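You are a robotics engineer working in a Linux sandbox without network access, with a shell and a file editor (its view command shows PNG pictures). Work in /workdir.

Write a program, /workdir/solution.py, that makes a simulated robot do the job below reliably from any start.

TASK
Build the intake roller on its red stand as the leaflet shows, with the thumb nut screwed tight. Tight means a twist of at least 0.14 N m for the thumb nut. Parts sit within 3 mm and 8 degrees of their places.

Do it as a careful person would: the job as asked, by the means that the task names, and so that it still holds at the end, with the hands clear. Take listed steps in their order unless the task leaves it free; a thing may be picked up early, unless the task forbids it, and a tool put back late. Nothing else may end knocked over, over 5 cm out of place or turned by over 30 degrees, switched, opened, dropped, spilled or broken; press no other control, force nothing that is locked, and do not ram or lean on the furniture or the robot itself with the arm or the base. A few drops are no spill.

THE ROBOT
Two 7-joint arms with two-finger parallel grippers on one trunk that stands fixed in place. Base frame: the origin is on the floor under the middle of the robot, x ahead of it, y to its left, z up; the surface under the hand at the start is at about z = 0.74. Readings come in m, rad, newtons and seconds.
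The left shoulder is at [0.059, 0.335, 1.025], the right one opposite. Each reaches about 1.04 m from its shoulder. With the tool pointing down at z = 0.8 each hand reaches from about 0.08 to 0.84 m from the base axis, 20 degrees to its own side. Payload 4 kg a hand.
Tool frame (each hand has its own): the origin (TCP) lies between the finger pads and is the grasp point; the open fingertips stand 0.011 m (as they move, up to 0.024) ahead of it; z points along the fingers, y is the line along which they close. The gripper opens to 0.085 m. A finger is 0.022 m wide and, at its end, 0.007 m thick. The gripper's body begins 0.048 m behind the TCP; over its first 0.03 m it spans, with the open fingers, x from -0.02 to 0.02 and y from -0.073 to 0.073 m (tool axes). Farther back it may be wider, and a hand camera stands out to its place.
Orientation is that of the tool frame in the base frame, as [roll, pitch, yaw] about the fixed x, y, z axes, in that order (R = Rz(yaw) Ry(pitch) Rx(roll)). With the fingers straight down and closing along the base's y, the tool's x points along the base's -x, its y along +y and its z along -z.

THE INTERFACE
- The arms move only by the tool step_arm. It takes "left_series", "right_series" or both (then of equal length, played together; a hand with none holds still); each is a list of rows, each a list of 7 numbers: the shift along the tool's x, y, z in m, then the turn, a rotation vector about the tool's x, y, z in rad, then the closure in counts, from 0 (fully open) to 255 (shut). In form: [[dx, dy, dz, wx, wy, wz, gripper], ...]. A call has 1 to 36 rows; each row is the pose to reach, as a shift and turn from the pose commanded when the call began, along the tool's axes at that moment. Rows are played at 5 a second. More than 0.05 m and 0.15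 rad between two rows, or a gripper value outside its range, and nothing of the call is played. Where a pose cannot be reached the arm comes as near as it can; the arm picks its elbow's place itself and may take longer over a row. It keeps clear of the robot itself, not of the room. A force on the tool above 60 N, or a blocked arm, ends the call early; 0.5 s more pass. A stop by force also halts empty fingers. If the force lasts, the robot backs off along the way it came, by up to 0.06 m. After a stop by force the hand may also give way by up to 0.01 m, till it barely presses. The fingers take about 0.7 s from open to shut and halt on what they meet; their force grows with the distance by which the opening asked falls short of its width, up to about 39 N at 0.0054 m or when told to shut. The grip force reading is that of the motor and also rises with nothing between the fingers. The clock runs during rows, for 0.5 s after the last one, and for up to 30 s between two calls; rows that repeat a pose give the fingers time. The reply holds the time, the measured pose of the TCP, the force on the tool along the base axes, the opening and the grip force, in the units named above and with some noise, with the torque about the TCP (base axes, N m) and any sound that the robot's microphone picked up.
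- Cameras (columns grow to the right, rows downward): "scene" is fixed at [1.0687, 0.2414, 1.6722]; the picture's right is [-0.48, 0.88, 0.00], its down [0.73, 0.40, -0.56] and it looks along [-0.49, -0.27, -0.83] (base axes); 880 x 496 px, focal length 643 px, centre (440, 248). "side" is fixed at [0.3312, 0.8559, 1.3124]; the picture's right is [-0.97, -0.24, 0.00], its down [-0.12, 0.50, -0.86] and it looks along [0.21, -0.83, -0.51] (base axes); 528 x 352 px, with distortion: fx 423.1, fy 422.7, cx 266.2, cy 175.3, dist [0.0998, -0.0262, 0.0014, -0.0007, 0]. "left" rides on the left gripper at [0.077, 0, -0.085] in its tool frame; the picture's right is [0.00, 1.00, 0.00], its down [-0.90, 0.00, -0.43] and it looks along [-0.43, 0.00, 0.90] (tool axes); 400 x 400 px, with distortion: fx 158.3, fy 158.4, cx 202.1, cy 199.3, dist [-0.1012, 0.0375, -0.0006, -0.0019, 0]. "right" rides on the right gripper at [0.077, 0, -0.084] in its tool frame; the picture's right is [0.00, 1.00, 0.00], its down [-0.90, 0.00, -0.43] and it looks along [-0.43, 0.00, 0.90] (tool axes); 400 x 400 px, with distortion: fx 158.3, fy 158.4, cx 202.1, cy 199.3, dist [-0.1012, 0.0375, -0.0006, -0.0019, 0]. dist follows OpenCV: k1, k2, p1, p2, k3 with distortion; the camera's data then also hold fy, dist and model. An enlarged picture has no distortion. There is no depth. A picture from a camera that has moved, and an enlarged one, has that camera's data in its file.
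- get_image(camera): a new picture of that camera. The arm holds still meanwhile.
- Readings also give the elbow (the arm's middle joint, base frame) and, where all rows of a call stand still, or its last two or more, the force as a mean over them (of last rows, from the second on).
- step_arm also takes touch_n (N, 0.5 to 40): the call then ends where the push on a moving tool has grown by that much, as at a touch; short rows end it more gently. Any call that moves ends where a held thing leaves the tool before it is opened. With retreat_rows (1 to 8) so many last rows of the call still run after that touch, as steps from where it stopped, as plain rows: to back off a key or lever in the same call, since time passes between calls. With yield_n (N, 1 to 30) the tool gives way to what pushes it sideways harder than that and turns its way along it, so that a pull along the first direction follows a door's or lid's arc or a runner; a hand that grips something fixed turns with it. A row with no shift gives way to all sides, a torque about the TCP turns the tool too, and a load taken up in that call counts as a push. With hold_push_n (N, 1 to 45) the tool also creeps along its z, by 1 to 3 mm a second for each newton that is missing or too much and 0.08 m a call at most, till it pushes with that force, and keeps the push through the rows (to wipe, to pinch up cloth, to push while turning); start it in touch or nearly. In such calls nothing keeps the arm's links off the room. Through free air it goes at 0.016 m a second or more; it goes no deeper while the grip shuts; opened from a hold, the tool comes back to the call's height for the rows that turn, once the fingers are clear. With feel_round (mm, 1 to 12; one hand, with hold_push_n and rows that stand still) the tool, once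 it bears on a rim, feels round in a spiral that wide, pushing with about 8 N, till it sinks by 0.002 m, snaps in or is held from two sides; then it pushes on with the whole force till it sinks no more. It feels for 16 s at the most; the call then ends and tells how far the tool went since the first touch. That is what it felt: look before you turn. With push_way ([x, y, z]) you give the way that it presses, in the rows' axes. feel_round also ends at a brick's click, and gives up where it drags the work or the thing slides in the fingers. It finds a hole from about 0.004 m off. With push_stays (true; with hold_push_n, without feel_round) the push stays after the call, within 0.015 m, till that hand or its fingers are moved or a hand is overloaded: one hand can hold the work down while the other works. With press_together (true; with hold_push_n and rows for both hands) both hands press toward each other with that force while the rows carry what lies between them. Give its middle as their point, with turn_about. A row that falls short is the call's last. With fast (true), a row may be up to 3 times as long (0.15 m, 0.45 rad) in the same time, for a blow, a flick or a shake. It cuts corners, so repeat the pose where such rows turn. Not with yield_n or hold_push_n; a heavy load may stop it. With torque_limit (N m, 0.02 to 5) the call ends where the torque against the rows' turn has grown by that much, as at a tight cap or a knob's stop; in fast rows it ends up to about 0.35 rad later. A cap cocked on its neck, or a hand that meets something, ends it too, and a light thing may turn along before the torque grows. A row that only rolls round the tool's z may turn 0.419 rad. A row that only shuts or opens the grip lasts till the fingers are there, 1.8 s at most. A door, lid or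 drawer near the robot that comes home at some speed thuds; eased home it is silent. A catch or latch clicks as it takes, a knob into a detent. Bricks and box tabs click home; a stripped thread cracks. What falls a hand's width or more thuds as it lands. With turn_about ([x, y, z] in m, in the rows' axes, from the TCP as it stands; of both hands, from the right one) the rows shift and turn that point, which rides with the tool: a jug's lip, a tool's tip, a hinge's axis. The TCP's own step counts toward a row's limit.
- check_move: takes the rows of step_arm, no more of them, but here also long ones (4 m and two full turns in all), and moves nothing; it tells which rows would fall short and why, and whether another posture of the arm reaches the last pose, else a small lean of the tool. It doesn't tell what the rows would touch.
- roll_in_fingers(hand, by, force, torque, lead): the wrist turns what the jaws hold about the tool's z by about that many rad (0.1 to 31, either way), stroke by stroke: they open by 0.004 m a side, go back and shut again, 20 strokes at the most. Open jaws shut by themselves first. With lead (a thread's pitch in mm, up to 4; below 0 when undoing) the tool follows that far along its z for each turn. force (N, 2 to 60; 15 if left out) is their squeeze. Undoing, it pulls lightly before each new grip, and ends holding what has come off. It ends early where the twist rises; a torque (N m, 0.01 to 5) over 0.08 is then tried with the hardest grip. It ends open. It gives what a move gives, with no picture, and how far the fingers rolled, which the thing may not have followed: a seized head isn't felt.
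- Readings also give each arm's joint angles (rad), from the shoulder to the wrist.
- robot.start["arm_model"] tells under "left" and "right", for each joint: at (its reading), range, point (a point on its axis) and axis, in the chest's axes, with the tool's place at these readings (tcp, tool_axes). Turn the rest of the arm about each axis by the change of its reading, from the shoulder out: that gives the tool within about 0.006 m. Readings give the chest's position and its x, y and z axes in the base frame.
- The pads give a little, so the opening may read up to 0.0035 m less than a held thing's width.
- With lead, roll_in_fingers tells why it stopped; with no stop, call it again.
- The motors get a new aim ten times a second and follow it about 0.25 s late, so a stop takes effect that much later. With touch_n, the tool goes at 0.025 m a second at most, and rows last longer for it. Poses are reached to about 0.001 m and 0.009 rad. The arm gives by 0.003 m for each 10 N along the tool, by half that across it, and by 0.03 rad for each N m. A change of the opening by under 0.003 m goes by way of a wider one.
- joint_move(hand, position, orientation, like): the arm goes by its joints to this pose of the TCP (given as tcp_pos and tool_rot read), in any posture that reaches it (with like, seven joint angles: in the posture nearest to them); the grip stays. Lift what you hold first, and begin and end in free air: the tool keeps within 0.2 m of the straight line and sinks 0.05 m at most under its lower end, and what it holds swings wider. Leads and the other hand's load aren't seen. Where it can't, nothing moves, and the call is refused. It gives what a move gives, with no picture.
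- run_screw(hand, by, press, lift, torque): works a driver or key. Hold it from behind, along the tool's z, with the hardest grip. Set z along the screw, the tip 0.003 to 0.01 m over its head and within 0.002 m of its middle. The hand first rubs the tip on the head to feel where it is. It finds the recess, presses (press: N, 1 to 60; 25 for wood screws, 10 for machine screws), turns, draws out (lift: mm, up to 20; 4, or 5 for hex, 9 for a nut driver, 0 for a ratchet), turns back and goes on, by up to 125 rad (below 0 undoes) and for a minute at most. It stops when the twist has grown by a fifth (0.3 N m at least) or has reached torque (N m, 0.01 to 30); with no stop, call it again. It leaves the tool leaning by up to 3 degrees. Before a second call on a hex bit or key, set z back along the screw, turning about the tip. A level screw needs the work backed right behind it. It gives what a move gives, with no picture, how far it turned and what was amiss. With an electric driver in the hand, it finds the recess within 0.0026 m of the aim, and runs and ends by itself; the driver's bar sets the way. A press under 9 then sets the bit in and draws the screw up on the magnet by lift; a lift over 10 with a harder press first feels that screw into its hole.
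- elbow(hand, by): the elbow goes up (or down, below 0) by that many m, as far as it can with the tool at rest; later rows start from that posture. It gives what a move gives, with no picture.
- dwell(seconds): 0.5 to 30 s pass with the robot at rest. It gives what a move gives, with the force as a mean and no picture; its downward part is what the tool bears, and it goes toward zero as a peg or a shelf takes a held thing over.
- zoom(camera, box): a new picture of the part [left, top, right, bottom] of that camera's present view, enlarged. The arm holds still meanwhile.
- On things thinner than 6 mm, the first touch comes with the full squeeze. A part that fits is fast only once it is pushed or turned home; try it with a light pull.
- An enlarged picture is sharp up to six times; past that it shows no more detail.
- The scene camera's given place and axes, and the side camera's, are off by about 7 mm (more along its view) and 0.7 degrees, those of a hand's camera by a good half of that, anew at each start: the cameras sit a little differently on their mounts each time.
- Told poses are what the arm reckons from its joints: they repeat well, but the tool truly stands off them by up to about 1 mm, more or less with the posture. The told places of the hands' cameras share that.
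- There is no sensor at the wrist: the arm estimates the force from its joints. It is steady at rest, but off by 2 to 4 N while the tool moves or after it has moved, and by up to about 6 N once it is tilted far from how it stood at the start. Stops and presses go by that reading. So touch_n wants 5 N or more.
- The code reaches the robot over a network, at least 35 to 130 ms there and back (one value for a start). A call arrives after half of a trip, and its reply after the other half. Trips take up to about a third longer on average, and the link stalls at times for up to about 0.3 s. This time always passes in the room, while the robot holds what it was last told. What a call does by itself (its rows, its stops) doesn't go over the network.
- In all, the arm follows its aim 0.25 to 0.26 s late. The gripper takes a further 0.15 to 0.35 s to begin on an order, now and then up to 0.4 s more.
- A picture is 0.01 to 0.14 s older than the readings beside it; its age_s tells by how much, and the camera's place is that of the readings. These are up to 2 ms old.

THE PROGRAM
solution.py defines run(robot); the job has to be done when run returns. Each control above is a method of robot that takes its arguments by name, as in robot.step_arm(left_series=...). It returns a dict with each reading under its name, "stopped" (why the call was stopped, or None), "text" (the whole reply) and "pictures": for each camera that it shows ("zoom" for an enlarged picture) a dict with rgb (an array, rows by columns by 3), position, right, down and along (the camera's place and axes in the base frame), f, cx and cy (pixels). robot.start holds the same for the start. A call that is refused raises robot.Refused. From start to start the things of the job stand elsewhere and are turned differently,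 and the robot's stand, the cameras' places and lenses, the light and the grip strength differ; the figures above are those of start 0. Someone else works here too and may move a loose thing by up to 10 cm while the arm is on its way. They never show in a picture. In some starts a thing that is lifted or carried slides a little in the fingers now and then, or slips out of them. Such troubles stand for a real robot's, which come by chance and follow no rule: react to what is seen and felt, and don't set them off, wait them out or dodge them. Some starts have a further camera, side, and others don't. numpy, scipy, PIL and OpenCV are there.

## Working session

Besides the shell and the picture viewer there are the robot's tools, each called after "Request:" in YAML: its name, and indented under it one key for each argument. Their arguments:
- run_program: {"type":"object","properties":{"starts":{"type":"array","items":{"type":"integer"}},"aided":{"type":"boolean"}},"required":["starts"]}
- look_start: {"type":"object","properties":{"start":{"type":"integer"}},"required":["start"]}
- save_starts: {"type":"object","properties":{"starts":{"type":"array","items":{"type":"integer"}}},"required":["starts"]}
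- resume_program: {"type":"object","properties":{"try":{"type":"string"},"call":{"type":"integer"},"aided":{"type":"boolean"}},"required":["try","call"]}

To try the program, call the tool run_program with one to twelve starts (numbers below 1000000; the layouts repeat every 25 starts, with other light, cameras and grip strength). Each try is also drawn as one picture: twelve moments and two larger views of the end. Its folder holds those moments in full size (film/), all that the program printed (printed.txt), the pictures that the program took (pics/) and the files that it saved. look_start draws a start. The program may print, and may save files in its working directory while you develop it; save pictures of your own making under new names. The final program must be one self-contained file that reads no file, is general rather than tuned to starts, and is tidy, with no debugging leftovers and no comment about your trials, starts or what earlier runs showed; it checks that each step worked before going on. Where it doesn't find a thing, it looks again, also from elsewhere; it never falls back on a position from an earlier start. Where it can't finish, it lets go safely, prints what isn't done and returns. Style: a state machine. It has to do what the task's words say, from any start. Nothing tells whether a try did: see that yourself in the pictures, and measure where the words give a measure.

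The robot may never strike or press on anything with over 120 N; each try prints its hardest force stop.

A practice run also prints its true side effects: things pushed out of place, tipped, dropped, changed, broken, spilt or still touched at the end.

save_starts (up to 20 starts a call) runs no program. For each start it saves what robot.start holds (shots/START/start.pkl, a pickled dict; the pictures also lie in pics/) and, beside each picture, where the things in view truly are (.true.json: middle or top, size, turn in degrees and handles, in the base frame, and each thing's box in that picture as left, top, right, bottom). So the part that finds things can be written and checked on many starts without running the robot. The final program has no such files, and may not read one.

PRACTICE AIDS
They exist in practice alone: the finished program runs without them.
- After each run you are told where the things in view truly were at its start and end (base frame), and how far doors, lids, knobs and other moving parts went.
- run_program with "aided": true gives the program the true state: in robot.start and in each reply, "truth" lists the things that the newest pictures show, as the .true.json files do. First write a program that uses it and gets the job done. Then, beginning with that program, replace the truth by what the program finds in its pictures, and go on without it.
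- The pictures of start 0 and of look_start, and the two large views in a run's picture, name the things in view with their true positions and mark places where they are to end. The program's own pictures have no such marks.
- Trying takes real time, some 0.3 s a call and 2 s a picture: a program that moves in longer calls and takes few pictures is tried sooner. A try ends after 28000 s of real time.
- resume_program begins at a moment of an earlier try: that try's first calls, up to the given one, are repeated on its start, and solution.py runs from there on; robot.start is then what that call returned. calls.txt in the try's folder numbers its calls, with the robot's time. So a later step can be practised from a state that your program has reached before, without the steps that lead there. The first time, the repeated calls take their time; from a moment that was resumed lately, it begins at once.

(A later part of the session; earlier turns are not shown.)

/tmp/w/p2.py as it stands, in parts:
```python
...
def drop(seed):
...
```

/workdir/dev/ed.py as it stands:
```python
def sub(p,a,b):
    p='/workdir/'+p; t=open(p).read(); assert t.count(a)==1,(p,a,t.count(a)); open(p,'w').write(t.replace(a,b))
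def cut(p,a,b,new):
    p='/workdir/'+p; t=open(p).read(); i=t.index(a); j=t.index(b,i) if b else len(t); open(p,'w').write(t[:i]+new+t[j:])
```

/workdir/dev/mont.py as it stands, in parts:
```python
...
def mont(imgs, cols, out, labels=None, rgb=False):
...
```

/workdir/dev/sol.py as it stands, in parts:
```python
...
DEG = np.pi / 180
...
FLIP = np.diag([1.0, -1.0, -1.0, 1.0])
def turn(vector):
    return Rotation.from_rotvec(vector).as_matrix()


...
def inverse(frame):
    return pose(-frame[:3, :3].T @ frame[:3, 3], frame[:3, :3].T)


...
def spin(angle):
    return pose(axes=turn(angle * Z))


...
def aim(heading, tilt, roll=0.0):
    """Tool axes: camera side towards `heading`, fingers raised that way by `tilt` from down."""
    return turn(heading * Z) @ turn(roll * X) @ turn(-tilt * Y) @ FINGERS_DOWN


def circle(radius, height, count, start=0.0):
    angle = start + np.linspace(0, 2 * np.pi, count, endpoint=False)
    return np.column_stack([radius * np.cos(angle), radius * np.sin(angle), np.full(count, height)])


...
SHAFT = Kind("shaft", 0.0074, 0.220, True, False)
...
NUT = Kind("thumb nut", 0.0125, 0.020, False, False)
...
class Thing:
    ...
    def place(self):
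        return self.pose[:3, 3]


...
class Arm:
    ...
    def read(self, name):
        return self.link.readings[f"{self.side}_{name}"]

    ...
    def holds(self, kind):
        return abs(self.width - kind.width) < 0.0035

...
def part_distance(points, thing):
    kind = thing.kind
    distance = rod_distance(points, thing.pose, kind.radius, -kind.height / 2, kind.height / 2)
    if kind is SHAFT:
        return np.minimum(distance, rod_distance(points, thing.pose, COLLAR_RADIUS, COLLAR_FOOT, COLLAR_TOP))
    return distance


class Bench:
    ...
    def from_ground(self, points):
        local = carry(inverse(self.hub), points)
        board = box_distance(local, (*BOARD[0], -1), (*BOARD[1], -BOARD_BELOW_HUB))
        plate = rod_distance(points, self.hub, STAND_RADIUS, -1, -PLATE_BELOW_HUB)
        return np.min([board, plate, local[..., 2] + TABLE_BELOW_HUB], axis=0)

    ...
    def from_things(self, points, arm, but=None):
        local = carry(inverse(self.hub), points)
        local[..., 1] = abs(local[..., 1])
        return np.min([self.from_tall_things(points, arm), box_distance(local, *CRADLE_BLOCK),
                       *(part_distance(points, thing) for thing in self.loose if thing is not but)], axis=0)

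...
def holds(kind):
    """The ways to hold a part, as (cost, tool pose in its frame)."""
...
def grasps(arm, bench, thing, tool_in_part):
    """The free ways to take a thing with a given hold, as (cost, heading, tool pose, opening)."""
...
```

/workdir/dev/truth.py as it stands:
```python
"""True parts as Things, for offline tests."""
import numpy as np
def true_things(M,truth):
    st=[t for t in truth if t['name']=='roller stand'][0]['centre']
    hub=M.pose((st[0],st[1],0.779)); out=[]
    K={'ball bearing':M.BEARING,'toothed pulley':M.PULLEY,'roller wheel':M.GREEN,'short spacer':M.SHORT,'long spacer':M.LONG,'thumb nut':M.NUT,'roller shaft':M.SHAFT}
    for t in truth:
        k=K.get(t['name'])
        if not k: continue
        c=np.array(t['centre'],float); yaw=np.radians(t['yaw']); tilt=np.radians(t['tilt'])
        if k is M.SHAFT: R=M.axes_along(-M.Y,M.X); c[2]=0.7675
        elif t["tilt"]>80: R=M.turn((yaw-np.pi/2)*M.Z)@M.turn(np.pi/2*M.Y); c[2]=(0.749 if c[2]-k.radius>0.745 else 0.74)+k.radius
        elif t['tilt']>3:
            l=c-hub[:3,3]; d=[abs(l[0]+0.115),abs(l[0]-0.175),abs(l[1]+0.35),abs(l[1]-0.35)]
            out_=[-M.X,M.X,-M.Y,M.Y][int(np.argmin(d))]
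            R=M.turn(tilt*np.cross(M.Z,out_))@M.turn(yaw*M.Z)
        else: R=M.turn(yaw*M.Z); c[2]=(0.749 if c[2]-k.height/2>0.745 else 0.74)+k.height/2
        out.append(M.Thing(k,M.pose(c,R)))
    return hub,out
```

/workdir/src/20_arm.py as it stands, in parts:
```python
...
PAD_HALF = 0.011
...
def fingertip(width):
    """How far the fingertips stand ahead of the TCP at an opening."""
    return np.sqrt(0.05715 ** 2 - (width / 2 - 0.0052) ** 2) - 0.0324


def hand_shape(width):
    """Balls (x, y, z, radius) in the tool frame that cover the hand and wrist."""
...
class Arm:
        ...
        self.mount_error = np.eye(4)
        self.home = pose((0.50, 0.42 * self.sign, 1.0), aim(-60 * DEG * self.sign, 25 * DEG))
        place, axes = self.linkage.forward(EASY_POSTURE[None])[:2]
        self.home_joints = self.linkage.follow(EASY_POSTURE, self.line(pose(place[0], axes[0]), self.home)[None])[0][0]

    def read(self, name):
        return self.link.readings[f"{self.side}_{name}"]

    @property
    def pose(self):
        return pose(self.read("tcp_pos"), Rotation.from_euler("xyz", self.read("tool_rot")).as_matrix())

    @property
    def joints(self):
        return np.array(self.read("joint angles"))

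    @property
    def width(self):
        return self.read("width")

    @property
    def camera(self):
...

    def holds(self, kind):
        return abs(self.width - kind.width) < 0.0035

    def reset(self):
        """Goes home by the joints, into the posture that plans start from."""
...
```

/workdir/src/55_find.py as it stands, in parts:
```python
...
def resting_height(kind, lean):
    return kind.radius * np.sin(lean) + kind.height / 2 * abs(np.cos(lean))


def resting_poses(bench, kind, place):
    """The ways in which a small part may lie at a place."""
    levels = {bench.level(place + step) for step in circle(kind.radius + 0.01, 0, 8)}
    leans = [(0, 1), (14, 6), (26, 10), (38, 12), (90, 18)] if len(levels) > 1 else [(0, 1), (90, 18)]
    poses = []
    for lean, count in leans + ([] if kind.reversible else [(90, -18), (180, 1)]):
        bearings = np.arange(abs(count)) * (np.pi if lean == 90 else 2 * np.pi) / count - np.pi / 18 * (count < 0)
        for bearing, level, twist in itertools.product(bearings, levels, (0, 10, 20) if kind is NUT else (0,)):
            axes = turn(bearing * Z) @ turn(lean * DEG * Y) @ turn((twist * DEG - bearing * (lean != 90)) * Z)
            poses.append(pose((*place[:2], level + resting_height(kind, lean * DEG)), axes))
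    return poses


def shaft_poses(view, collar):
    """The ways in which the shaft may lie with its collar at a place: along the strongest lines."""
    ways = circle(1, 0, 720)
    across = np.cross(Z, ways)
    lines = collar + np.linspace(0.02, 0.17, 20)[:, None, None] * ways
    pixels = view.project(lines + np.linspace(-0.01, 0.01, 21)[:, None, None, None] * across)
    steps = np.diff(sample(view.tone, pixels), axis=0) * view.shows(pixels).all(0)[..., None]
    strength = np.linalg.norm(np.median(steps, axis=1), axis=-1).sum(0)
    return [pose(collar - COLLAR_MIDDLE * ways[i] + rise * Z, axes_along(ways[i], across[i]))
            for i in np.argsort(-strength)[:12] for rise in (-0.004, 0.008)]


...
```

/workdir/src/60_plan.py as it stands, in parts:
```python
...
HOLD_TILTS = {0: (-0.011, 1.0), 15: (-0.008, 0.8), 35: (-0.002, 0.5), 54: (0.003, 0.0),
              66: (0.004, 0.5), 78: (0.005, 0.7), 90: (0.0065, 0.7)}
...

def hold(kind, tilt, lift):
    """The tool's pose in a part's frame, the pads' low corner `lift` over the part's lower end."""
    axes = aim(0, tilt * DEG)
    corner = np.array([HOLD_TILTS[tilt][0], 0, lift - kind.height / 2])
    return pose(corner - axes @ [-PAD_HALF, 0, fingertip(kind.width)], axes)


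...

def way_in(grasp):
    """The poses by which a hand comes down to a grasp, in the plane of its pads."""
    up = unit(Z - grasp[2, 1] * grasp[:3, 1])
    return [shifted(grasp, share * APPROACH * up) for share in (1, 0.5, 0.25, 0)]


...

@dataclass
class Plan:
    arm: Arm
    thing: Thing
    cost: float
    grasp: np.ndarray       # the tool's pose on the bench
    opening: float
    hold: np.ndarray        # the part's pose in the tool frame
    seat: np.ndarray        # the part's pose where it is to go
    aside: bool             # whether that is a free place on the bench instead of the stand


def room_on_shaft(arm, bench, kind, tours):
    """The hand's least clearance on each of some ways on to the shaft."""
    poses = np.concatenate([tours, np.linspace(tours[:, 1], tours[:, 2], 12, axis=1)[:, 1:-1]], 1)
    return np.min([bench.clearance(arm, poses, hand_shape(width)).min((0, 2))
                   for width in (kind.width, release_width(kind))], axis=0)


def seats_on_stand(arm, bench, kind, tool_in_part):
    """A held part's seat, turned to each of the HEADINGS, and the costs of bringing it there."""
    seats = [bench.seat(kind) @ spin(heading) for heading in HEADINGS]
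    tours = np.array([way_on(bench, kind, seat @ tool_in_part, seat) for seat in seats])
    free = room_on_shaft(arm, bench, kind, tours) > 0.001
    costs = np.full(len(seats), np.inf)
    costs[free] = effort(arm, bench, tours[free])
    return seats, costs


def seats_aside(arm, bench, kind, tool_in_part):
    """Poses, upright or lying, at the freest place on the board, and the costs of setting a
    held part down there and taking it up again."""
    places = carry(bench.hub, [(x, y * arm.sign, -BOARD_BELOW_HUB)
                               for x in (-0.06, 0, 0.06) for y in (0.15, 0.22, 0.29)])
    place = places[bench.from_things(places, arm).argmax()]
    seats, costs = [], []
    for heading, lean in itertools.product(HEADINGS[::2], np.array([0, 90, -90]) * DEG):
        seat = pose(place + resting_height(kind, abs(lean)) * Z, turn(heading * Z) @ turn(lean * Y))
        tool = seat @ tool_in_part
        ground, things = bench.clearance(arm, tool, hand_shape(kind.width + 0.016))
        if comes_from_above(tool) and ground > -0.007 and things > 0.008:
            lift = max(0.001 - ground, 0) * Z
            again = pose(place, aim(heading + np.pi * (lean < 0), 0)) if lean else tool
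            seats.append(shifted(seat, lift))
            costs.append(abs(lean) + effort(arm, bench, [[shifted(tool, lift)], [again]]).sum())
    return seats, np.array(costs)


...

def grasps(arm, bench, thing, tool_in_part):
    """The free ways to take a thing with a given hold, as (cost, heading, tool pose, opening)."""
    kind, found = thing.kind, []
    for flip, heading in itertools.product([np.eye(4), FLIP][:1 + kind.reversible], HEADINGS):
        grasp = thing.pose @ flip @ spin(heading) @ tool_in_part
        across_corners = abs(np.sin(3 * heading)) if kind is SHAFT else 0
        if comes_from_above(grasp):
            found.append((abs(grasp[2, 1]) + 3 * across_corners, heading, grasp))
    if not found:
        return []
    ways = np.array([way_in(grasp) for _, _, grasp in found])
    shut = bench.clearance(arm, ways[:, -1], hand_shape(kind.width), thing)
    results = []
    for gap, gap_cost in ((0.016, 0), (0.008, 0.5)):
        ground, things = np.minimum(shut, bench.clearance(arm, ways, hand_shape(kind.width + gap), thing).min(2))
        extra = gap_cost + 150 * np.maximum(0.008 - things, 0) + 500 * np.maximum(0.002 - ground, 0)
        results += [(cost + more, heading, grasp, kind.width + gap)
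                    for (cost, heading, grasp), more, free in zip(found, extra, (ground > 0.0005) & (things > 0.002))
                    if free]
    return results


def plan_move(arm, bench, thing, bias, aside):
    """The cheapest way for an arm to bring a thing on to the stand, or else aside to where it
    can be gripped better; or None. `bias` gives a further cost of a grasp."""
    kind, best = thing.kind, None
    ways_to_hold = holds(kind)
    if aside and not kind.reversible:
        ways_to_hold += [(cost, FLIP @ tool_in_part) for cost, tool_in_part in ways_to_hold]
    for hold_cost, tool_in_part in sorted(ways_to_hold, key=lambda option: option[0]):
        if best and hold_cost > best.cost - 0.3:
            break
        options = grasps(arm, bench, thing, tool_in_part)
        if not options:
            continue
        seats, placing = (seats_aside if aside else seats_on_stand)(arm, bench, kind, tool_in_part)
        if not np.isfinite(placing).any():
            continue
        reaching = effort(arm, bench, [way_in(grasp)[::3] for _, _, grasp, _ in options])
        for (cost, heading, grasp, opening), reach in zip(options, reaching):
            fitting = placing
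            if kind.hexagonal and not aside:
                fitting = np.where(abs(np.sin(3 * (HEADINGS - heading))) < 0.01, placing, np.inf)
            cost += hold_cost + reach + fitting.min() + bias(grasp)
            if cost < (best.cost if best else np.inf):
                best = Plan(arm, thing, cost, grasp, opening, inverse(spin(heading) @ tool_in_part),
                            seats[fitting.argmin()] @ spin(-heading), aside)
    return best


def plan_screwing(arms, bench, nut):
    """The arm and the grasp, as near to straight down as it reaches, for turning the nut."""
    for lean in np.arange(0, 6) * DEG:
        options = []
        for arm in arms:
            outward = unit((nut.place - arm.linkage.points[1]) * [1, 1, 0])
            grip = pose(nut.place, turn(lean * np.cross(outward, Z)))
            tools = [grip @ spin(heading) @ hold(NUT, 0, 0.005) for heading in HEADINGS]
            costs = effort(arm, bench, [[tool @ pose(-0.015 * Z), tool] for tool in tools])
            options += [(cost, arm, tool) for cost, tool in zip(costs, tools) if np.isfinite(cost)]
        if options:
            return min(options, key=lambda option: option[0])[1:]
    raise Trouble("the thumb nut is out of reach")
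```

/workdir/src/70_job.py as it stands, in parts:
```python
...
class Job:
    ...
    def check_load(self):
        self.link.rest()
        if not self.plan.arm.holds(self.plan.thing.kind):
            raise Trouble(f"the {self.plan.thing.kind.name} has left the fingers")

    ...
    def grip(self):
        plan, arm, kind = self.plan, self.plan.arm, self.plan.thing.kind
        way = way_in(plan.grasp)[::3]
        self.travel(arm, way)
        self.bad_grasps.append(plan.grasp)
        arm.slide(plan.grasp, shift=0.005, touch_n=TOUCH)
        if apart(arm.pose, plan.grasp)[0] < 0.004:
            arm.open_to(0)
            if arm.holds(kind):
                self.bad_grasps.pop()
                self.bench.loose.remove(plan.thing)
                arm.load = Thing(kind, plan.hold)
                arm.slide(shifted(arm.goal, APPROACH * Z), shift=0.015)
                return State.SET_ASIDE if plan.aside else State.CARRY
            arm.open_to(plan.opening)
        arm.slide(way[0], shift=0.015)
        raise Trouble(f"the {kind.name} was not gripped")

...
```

```bash
cd /workdir; timeout 570 python -W ignore /tmp/w/p2.py drop 0 160 > /tmp/w/d1.txt; wc -l /tmp/w/d1.txt; grep -v -E ": [lr][0-2]\.[0-9] t[0-9]+ $" /tmp/w/d1.txt
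```

```text
160 /tmp/w/d1.txt
5 2s short spacer 8 [-0.01  0.07] lean 90 head 138: r3.6 t78 
20 3s ball bearing 10 [0.04 0.02] lean 0 head 26: NONE
23 0s shaft 0 [ 0.04 -0.16] lean 90 head 307: NONE
27 2s shaft 0 [0.05 0.01] lean 90 head 233: l5.0 t78 
31 1s long spacer 6 [0.08 0.31] lean 90 head 14: NONE
34 0s shaft 0 [0.04 0.01] lean 90 head 328: NONE
49 1s shaft 0 [ 0.09 -0.03] lean 90 head 104: r6.0 t78 
51 1s short spacer 4 [-0.06  0.05] lean 90 head 78: l4.4 t78 
57 1s shaft 0 [0.05 0.02] lean 90 head 68: r5.5 t90 
66 7s thumb nut 11 [-0.01 -0.1 ] lean 180 head 37: ASIDE-r2.3 t126 lean90 r0.9 t66 
69 0s shaft 0 [-0.01 -0.04] lean 90 head 173: NONE
76 1s long spacer 6 [0.07 0.04] lean 90 head 111: NONE
72 8s thumb nut 11 [-0.07 -0.45] lean 180 head 112: ASIDE-r2.3 t126 lean90 r0.9 t66 
77 0s shaft 0 [ 0.1  -0.13] lean 90 head 273: NONE
79 1s ball bearing 1 [0.07 0.06] lean 90 head 45: NONE
81 1s shaft 0 [-0.03 -0.03] lean 90 head 272: r6.1 t78 
82 1s short spacer 8 [ 0.1  -0.04] lean 90 head 338: NONE
93 7s thumb nut 11 [ 0.1  -0.26] lean 180 head 85: ASIDE-r2.3 t126 lean90 r0.9 t66 
108 2s shaft 0 [0.14 0.17] lean 90 head 230: l5.5 t78 
123 1s shaft 0 [-0.04 -0.02] lean 90 head 83: r4.8 t78 
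133 1s long spacer 6 [-0.13  0.09] lean 90 head 271: NONE
141 1s short spacer 4 [-0.   -0.04] lean 90 head 216: NONE
142 1s shaft 0 [-0.03  0.03] lean 90 head 26: r4.9 t90 
143 5s thumb nut 11 [ 0.15 -0.21] lean 180 head 126: ASIDE-r2.3 t126 lean90 r0.9 t66 
147 2s shaft 0 [ 0.09 -0.02] lean 90 head 209: r7.7 t78 
157 1s shaft 0 [0.   0.13] lean 90 head 325: r5.2 t78 
159 0s ball bearing 10 [0.06 0.05] lean 90 head 138: NONE
```

```bash
cd /workdir; cat > /tmp/w/p3.py <<'E'
import sys; seeds=[int(x) for x in sys.argv[1:]]; sys.argv=['','drop','0','0']
exec(open('/tmp/w/p2.py').read())
import cv2; from mont import mont
ims=[]
def step(j):
    b=j.bench; t=b.loose[-1]; a=j.arms[0]; im=np.full((300,300,3),90,np.uint8)
    g=(np.arange(300)-150)/1000
    P=np.stack([*np.meshgrid(-g,-g,indexing='ij'),np.zeros((300,300))],-1)+t.place*[1,1,0]
    for z,c in((0.745,130),(0.765,170)): im[b.from_ground(P+z*Z)<0]=c
    for z in(0.75,0.76,0.77,0.83): im[b.from_things(P+z*Z,a,t)<0]=(200,60,60)
    im[part_distance(P+t.place[2]*Z,t)<0]=(255,255,0); ims.append(im)
    return str([len(grasps(a,b,t,h)) for _,h in holds(t.kind)])
for s in seeds: drop(s)
mont(ims,5,'/workdir/dev/m1.png',rgb=True)
E
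python -W ignore /tmp/w/p3.py 20 23 31 34 69 76 77 79 82 133 141 159
```

```text
20 1s ball bearing 10 [0.04 0.02] lean 0 head 26: [0, 0, 0, 2, 2, 0, 0]
23 1s shaft 0 [ 0.04 -0.16] lean 90 head 307: [0, 0, 0, 0]
31 1s long spacer 6 [0.08 0.31] lean 90 head 14: [0, 0, 0, 0, 0, 0, 0, 0, 0, 0, 0, 0, 0, 0, 0, 0, 0, 0, 0, 0, 0, 0, 0, 0, 0, 0, 0, 0]
34 1s shaft 0 [0.04 0.01] lean 90 head 328: [0, 0, 0, 0]
69 1s shaft 0 [-0.01 -0.04] lean 90 head 173: [0, 0, 0, 0]
76 1s long spacer 6 [0.07 0.04] lean 90 head 111: [0, 0, 0, 0, 0, 0, 0, 0, 0, 0, 0, 0, 0, 0, 0, 0, 0, 0, 0, 0, 0, 0, 0, 0, 0, 0, 0, 0]
77 1s shaft 0 [ 0.1  -0.13] lean 90 head 273: [0, 0, 0, 0]
79 1s ball bearing 1 [0.07 0.06] lean 90 head 45: [0, 0, 0, 0, 0, 0, 2]
82 1s short spacer 8 [ 0.1  -0.04] lean 90 head 338: [0, 0, 0, 0, 0, 0, 0, 0, 0, 0, 0, 0, 0, 0, 0, 0, 0, 0, 0, 0, 0]
133 1s long spacer 6 [-0.13  0.09] lean 90 head 271: [0, 0, 0, 0, 0, 0, 0, 0, 0, 0, 0, 0, 0, 0, 0, 0, 0, 0, 0, 0, 0, 0, 0, 0, 0, 0, 0, 0]
141 1s short spacer 4 [-0.   -0.04] lean 90 head 216: [0, 0, 0, 0, 0, 0, 0, 0, 0, 0, 0, 0, 0, 0, 0, 0, 0, 0, 0, 0, 0]
159 1s ball bearing 10 [0.06 0.05] lean 90 head 138: [0, 0, 0, 0, 0, 0, 0]
```

View /workdir/dev/m1.png

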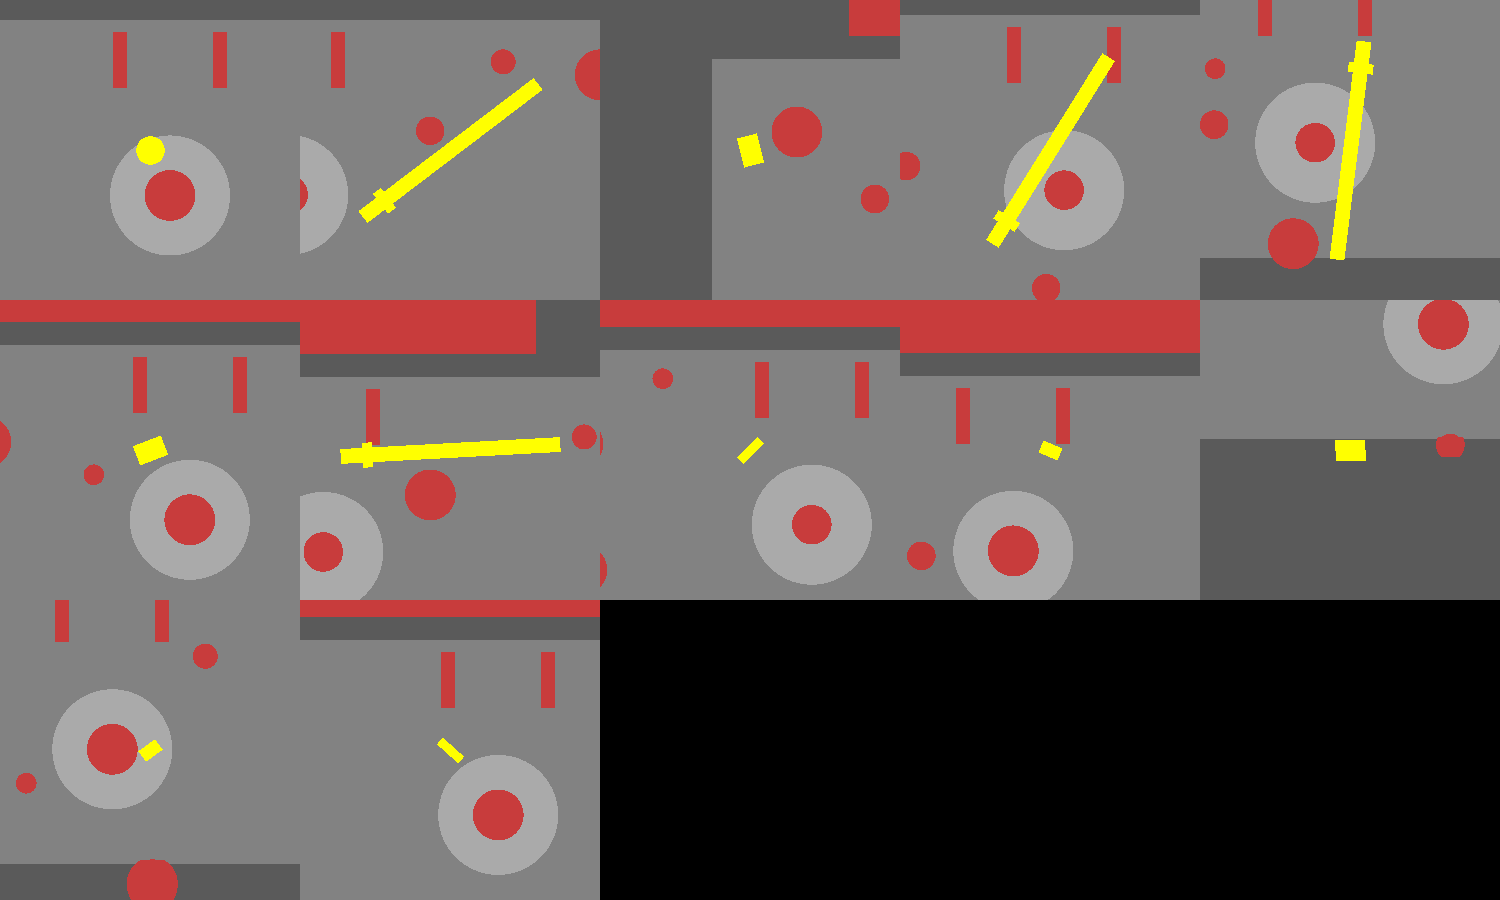

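```bash
cd /workdir; python - <<'E'
import sys,re; sys.path.insert(0,'dev')
from ed import *
cut('src/60_plan.py','def hold(kind','def way_in(','''@dataclass
class Hold:
    tool: np.ndarray        # the tool's pose in the part's frame
    width: float
    cost: float


def side_hold(kind, tilt, lift, cost=0):
    """A hold on a part's round, the pads' low corner `lift` over the part's lower end."""
    axes = aim(0, tilt * DEG)
    corner = np.array([HOLD_TILTS[tilt][0], 0, lift - kind.height / 2])
    return Hold(pose(corner - axes @ [-PAD_HALF, 0, fingertip(kind.width)], axes), kind.width, cost)


def end_hold(kind, depth, cost):
    """A hold on a part's two ends, the fingertips `depth` past its axis."""
    return Hold(pose((fingertip(kind.height) - depth) * X, np.column_stack([-Y, Z, -X])), kind.height, cost)


def holds(kind, aside):
    """The ways to hold a part. More of them serve to set it aside than to fit it."""
    if kind is SHAFT:
        return [side_hold(kind, tilt, lift, cost + 15 * abs(lift - 0.079)) for tilt, cost in ((90, 0), (78, 0.3))
                for lift in (0.059, 0.079, 0.099, 0.125, 0.15, 0.175)]
    best = np.clip(kind.height / 5, 0.002, 0.004)
    lifts = [lift for lift in (best, best + 0.002, best + 0.005, best + 0.01) if lift <= kind.height - 0.005]
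    found = [side_hold(kind, tilt, lift, cost + 2 * (lift - best) / (kind.height - lift))
             for tilt, (_, cost) in HOLD_TILTS.items() for lift in lifts]
    if aside:
        found += [end_hold(kind, 0.005, 0.5), end_hold(kind, -0.001, 1)]
        found += [] if kind.reversible else [Hold(FLIP @ hold.tool, hold.width, hold.cost) for hold in found]
    return found


''')
cut('src/60_plan.py','@dataclass\nclass Plan','def room_on_shaft(','''@dataclass
class Plan:
    arm: Arm
    thing: Thing
    cost: float
    grasp: np.ndarray       # the tool's pose on the bench
    opening: float          # of the fingers, on their way to the grasp
    width: float            # of the fingers, shut on the part
    held: np.ndarray        # the part's pose in the tool frame
    seat: np.ndarray        # the part's pose where it is to go
    aside: bool             # whether that is a free place on the bench instead of the stand


''')
p='/workdir/src/60_plan.py'; t=open(p).read()
t=t.replace('(arm, bench, kind, tool_in_part)','(arm, bench, kind, hold)').replace('(arm, bench, thing, tool_in_part)','(arm, bench, thing, hold)')
t=t.replace('seat @ tool_in_part','seat @ hold.tool').replace('spin(heading) @ tool_in_part','spin(heading) @ hold.tool')
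t=t.replace('hand_shape(kind.width + 0.016)','hand_shape(hold.width + 0.016)').replace('ways[:, -1], hand_shape(kind.width)','ways[:, -1], hand_shape(hold.width)')
t=t.replace('kind.width + gap','hold.width + gap').replace('hold(NUT, 0, 0.005)','side_hold(NUT, 0, 0.005).tool')
t=t.replace('''    ways_to_hold = holds(kind)
    if aside and not kind.reversible:
        ways_to_hold += [(cost, FLIP @ tool_in_part) for cost, tool_in_part in ways_to_hold]
    for hold_cost, tool_in_part in sorted(ways_to_hold, key=lambda option: option[0]):
''','''    for hold in sorted(holds(kind, aside), key=lambda hold: hold.cost):
''').replace('hold_cost','hold.cost').replace('grasp, opening, inverse(spin','grasp, opening, hold.width, inverse(spin')
open(p,'w').write(t)
sub('src/20_arm.py','''    def holds(self, kind):
        return abs(self.width - kind.width) < 0.0035

''','')
p='/workdir/src/70_job.py'; t=open(p).read()
t=t.replace('self.plan.arm.holds(self.plan.thing.kind)','self.holding').replace('arm.holds(kind)','self.holding')
t=re.sub(r'plan\.hold\b','plan.held',t)
t=t.replace('''    @property
    def rise(self):''','''    @property
    def holding(self):
        return abs(self.plan.arm.width - self.plan.width) < 0.0035

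    @property
    def rise(self):''')
open(p,'w').write(t)
cut('src/55_find.py','def resting_poses(','def shaft_poses(','''def resting_poses(bench, kind, place):
    """The ways in which a small part may stand, lean or lie at a place."""
    levels = {bench.level(place + step) for step in circle(kind.radius + 0.01, 0, 8)}
    leans = [(0, 1), (14, 6), (26, 10), (38, 12), (56, 14), (74, 18), (90, 24)]
    leans += [] if kind.reversible else [(180 - lean, count) for lean, count in leans[:-1]]
    poses = []
    for (lean, count), level, twist in itertools.product(leans, levels, (0, 15) if kind is NUT else (0,)):
        for bearing in np.arange(count) * 2 * np.pi / count:
            axes = turn(bearing * Z) @ turn(lean * DEG * Y) @ turn(twist * DEG * Z)
            poses.append(pose((*place[:2], level + resting_height(kind, lean * DEG)), axes))
    return poses


''')
sub('src/55_find.py','for rise in (-0.004, 0.008)]','for rise in (-0.004, 0.008, 0.02)]')
E
sed -i 's/p\.hold\b/p.held/g' dev/trace.py /tmp/w/p2.py; sed -i 's/\[0\])\[0\],k.width)/[0])[0],p.width)/' /tmp/w/p2.py; grep -n "tool_in_part" src/*.py; python dev/build.py
timeout 570 python -W ignore /tmp/w/p2.py drop 0 160 > /tmp/w/d1.txt; wc -l /tmp/w/d1.txt; grep -v -E ": [lr][0-2]\.[0-9] t[0-9]+ $" /tmp/w/d1.txt
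```

```text
1744 lines
160 /tmp/w/d1.txt
5 2s short spacer 8 [-0.01  0.07] lean 90 head 138: r3.6 t78 
20 3s ball bearing 10 [0.04 0.02] lean 0 head 26: NONE
23 4s shaft 0 [ 0.04 -0.16] lean 90 head 307: r5.4 t78 
31 5s long spacer 6 [0.08 0.31] lean 90 head 14: ASIDE-l2.8 t90 lean90 r1.6 t90 
49 1s shaft 0 [ 0.09 -0.03] lean 90 head 104: r6.0 t78 
51 1s short spacer 4 [-0.06  0.05] lean 90 head 78: l4.4 t78 
66 6s thumb nut 11 [-0.01 -0.1 ] lean 180 head 37: ASIDE-r2.3 t126 lean90 r0.9 t66 
76 2s long spacer 6 [0.07 0.04] lean 90 head 111: NONE
72 7s thumb nut 11 [-0.07 -0.45] lean 180 head 112: ASIDE-r2.3 t126 lean90 r0.9 t66 
77 3s shaft 0 [ 0.1  -0.13] lean 90 head 273: r6.1 t78 
79 3s ball bearing 1 [0.07 0.06] lean 90 head 45: ASIDE-l2.8 t90 lean90 l1.3 t66 
82 1s short spacer 8 [ 0.1  -0.04] lean 90 head 338: NONE
93 8s thumb nut 11 [ 0.1  -0.26] lean 180 head 85: ASIDE-r2.3 t126 lean90 r0.9 t66 
108 5s shaft 0 [0.14 0.17] lean 90 head 230: l5.2 t78 
133 5s long spacer 6 [-0.13  0.09] lean 90 head 271: ASIDE-l3.3 t90 lean90 l1.5 t90 
141 1s short spacer 4 [-0.   -0.04] lean 90 head 216: NONE
143 6s thumb nut 11 [ 0.15 -0.21] lean 180 head 126: ASIDE-r2.3 t126 lean90 r0.9 t66 
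147 3s shaft 0 [ 0.09 -0.02] lean 90 head 209: r7.1 t78 
159 1s ball bearing 10 [0.06 0.05] lean 90 head 138: NONE
157 4s shaft 0 [0.   0.13] lean 90 head 325: r5.2 t78 
```

```bash
cd /workdir && ls src dev runs | head -80 && wc -l src/*.py && cat /tmp/w/h2.py
```

```text
dev:
build.py
collect.py
dat.py
ed.py
fake.py
ident.py
kin.py
lib0.py
m1.png
m2.png
mont.py
pics.py
rep.py
sol.py
state.py
trace.py
truth.py
vis.py

runs:
003_start2
004_start2
005_start1
006_start1
007_start1
008_start1
009_start1
010_start1
011_start1
012_start1
013_start12
013_start14
013_start15
013_start16
013_start2
013_start8
014_start2
015_start1
015_start15
015_start16
015_start8
016_start1
016_start15
016_start8
017_start1
017_start15
017_start3
017_start4
017_start8
017_start9
018_start9
019_start0
019_start1
019_start17
019_start20
019_start4
019_start9
020_start1000
020_start1002
020_start1005
020_start1006
020_start1007
020_start1010
020_start1011
020_start1012
020_start1013
020_start1014
020_start1016
020_start1023

src:
10_base.py
20_arm.py
30_view.py
40_figures.py
45_fit.py
50_world.py
55_find.py
60_plan.py
  154 src/10_base.py
  235 src/20_arm.py
   91 src/30_view.py
  137 src/40_figures.py
  197 src/45_fit.py
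   98 src/50_world.py
  140 src/55_find.py
  254 src/60_plan.py
  438 src/70_job.py
 1744 total
# bench fits against the truth
import sys; sys.path.insert(0,'/workdir/dev')
from rep import *
import sol,json
from truth import true_things
from multiprocessing import Pool
def truth(run):
    s=int(run.split('start')[1])%25; T={}
    for f in glob.glob(f'/workdir/shots/{s}/pics/*.true.json'):
        for t in json.load(open(f))['things']: T[(t['name'],tuple(t['centre']))]=t
    return true_things(sol,list(T.values()))[1]
want=sys.argv[1].split(',')
_l=sol.locate; last=[]
def L(*a,**k): f=_l(*a,**k); last.append(f); return f
sol.locate=L
def one(r):
    V=views(r); T=truth(r); out=[]; n=0
    for i,x in enumerate(V):
        if x['state'] not in('survey','approach') or not x['fits'] or x['fits'][0][0]=='stand': continue
        if r=='017_start1' and i>75 or r=='017_start4' and i>125: break
        k=KINDS[x['fits'][0][0]]
        if not any(w in k.name for w in want): continue
        b=Bench(x['hub'],[]); del last[:]
        g=[] if k is not SHAFT else (shaft_poses(x['view'],x['point']) if x['half']==0.2 else [x['fits'][0][4]])
        th=sol.examine(x['view'],b,k,x['point'],0.014,g)
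        if not last: continue
        f=last[-2] if th else last[-1]; k=th.kind if th else k
        p=th.pose if th else f.pose
        c=[t for t in T if t.kind is (GREEN if k is ORANGE else k)]; t=min(c,key=lambda t:np.linalg.norm(t.place-p[:3,3]))
        d=(p[:3,3]-t.place)*1000; ang=np.degrees(np.arccos(min(1,abs(p[:3,2]@t.pose[:3,2]))))
        out.append((k.name,np.linalg.norm(d)<25,r[4:],i,x['state'][0],bool(th),f.edges,f.colour,f.score,d,ang,lean_of(t.pose)/DEG,min(lean_of(f.pose)/DEG,180-lean_of(f.pose)/DEG),[round(q.score/f.score,2) for q in last[-1:]]))
    return out
R=sum(Pool(2).map(one,sys.argv[2:],1),[])
pickle.dump(R,open('/tmp/w/h2.pkl','wb'))
for k in sorted({r[0] for r in R}):
    tr=[r for r in R if r[0]==k and r[1]]; fa=[r for r in R if r[0]==k and not r[1]]
    print('==',k,len(tr),'min e %.2f c %.2f s %.1f'%tuple(min(r[j] for r in tr) for j in(6,7,8)),'err approach',np.round(np.percentile([np.linalg.norm(r[9]) for r in tr if r[4]=='a'] or [0],[50,100]),1),'false',len(fa),' '.join('%s%.2f/%.2f/%.1f'%('*'*r[5],*r[6:9]) for r in sorted(fa,key=lambda r:-r[8])[:5]))
    for r in tr:
        if not r[5] or np.linalg.norm(r[9])>(1.6 if r[4]=='a' else 3) or r[10]>5: print('  ',*r[2:6],'e %.2f c %.2f s %.1f'%r[6:9],r[9].round(1),'ang %.0f true %.0f free %.0f'%r[10:13],r[13])
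```

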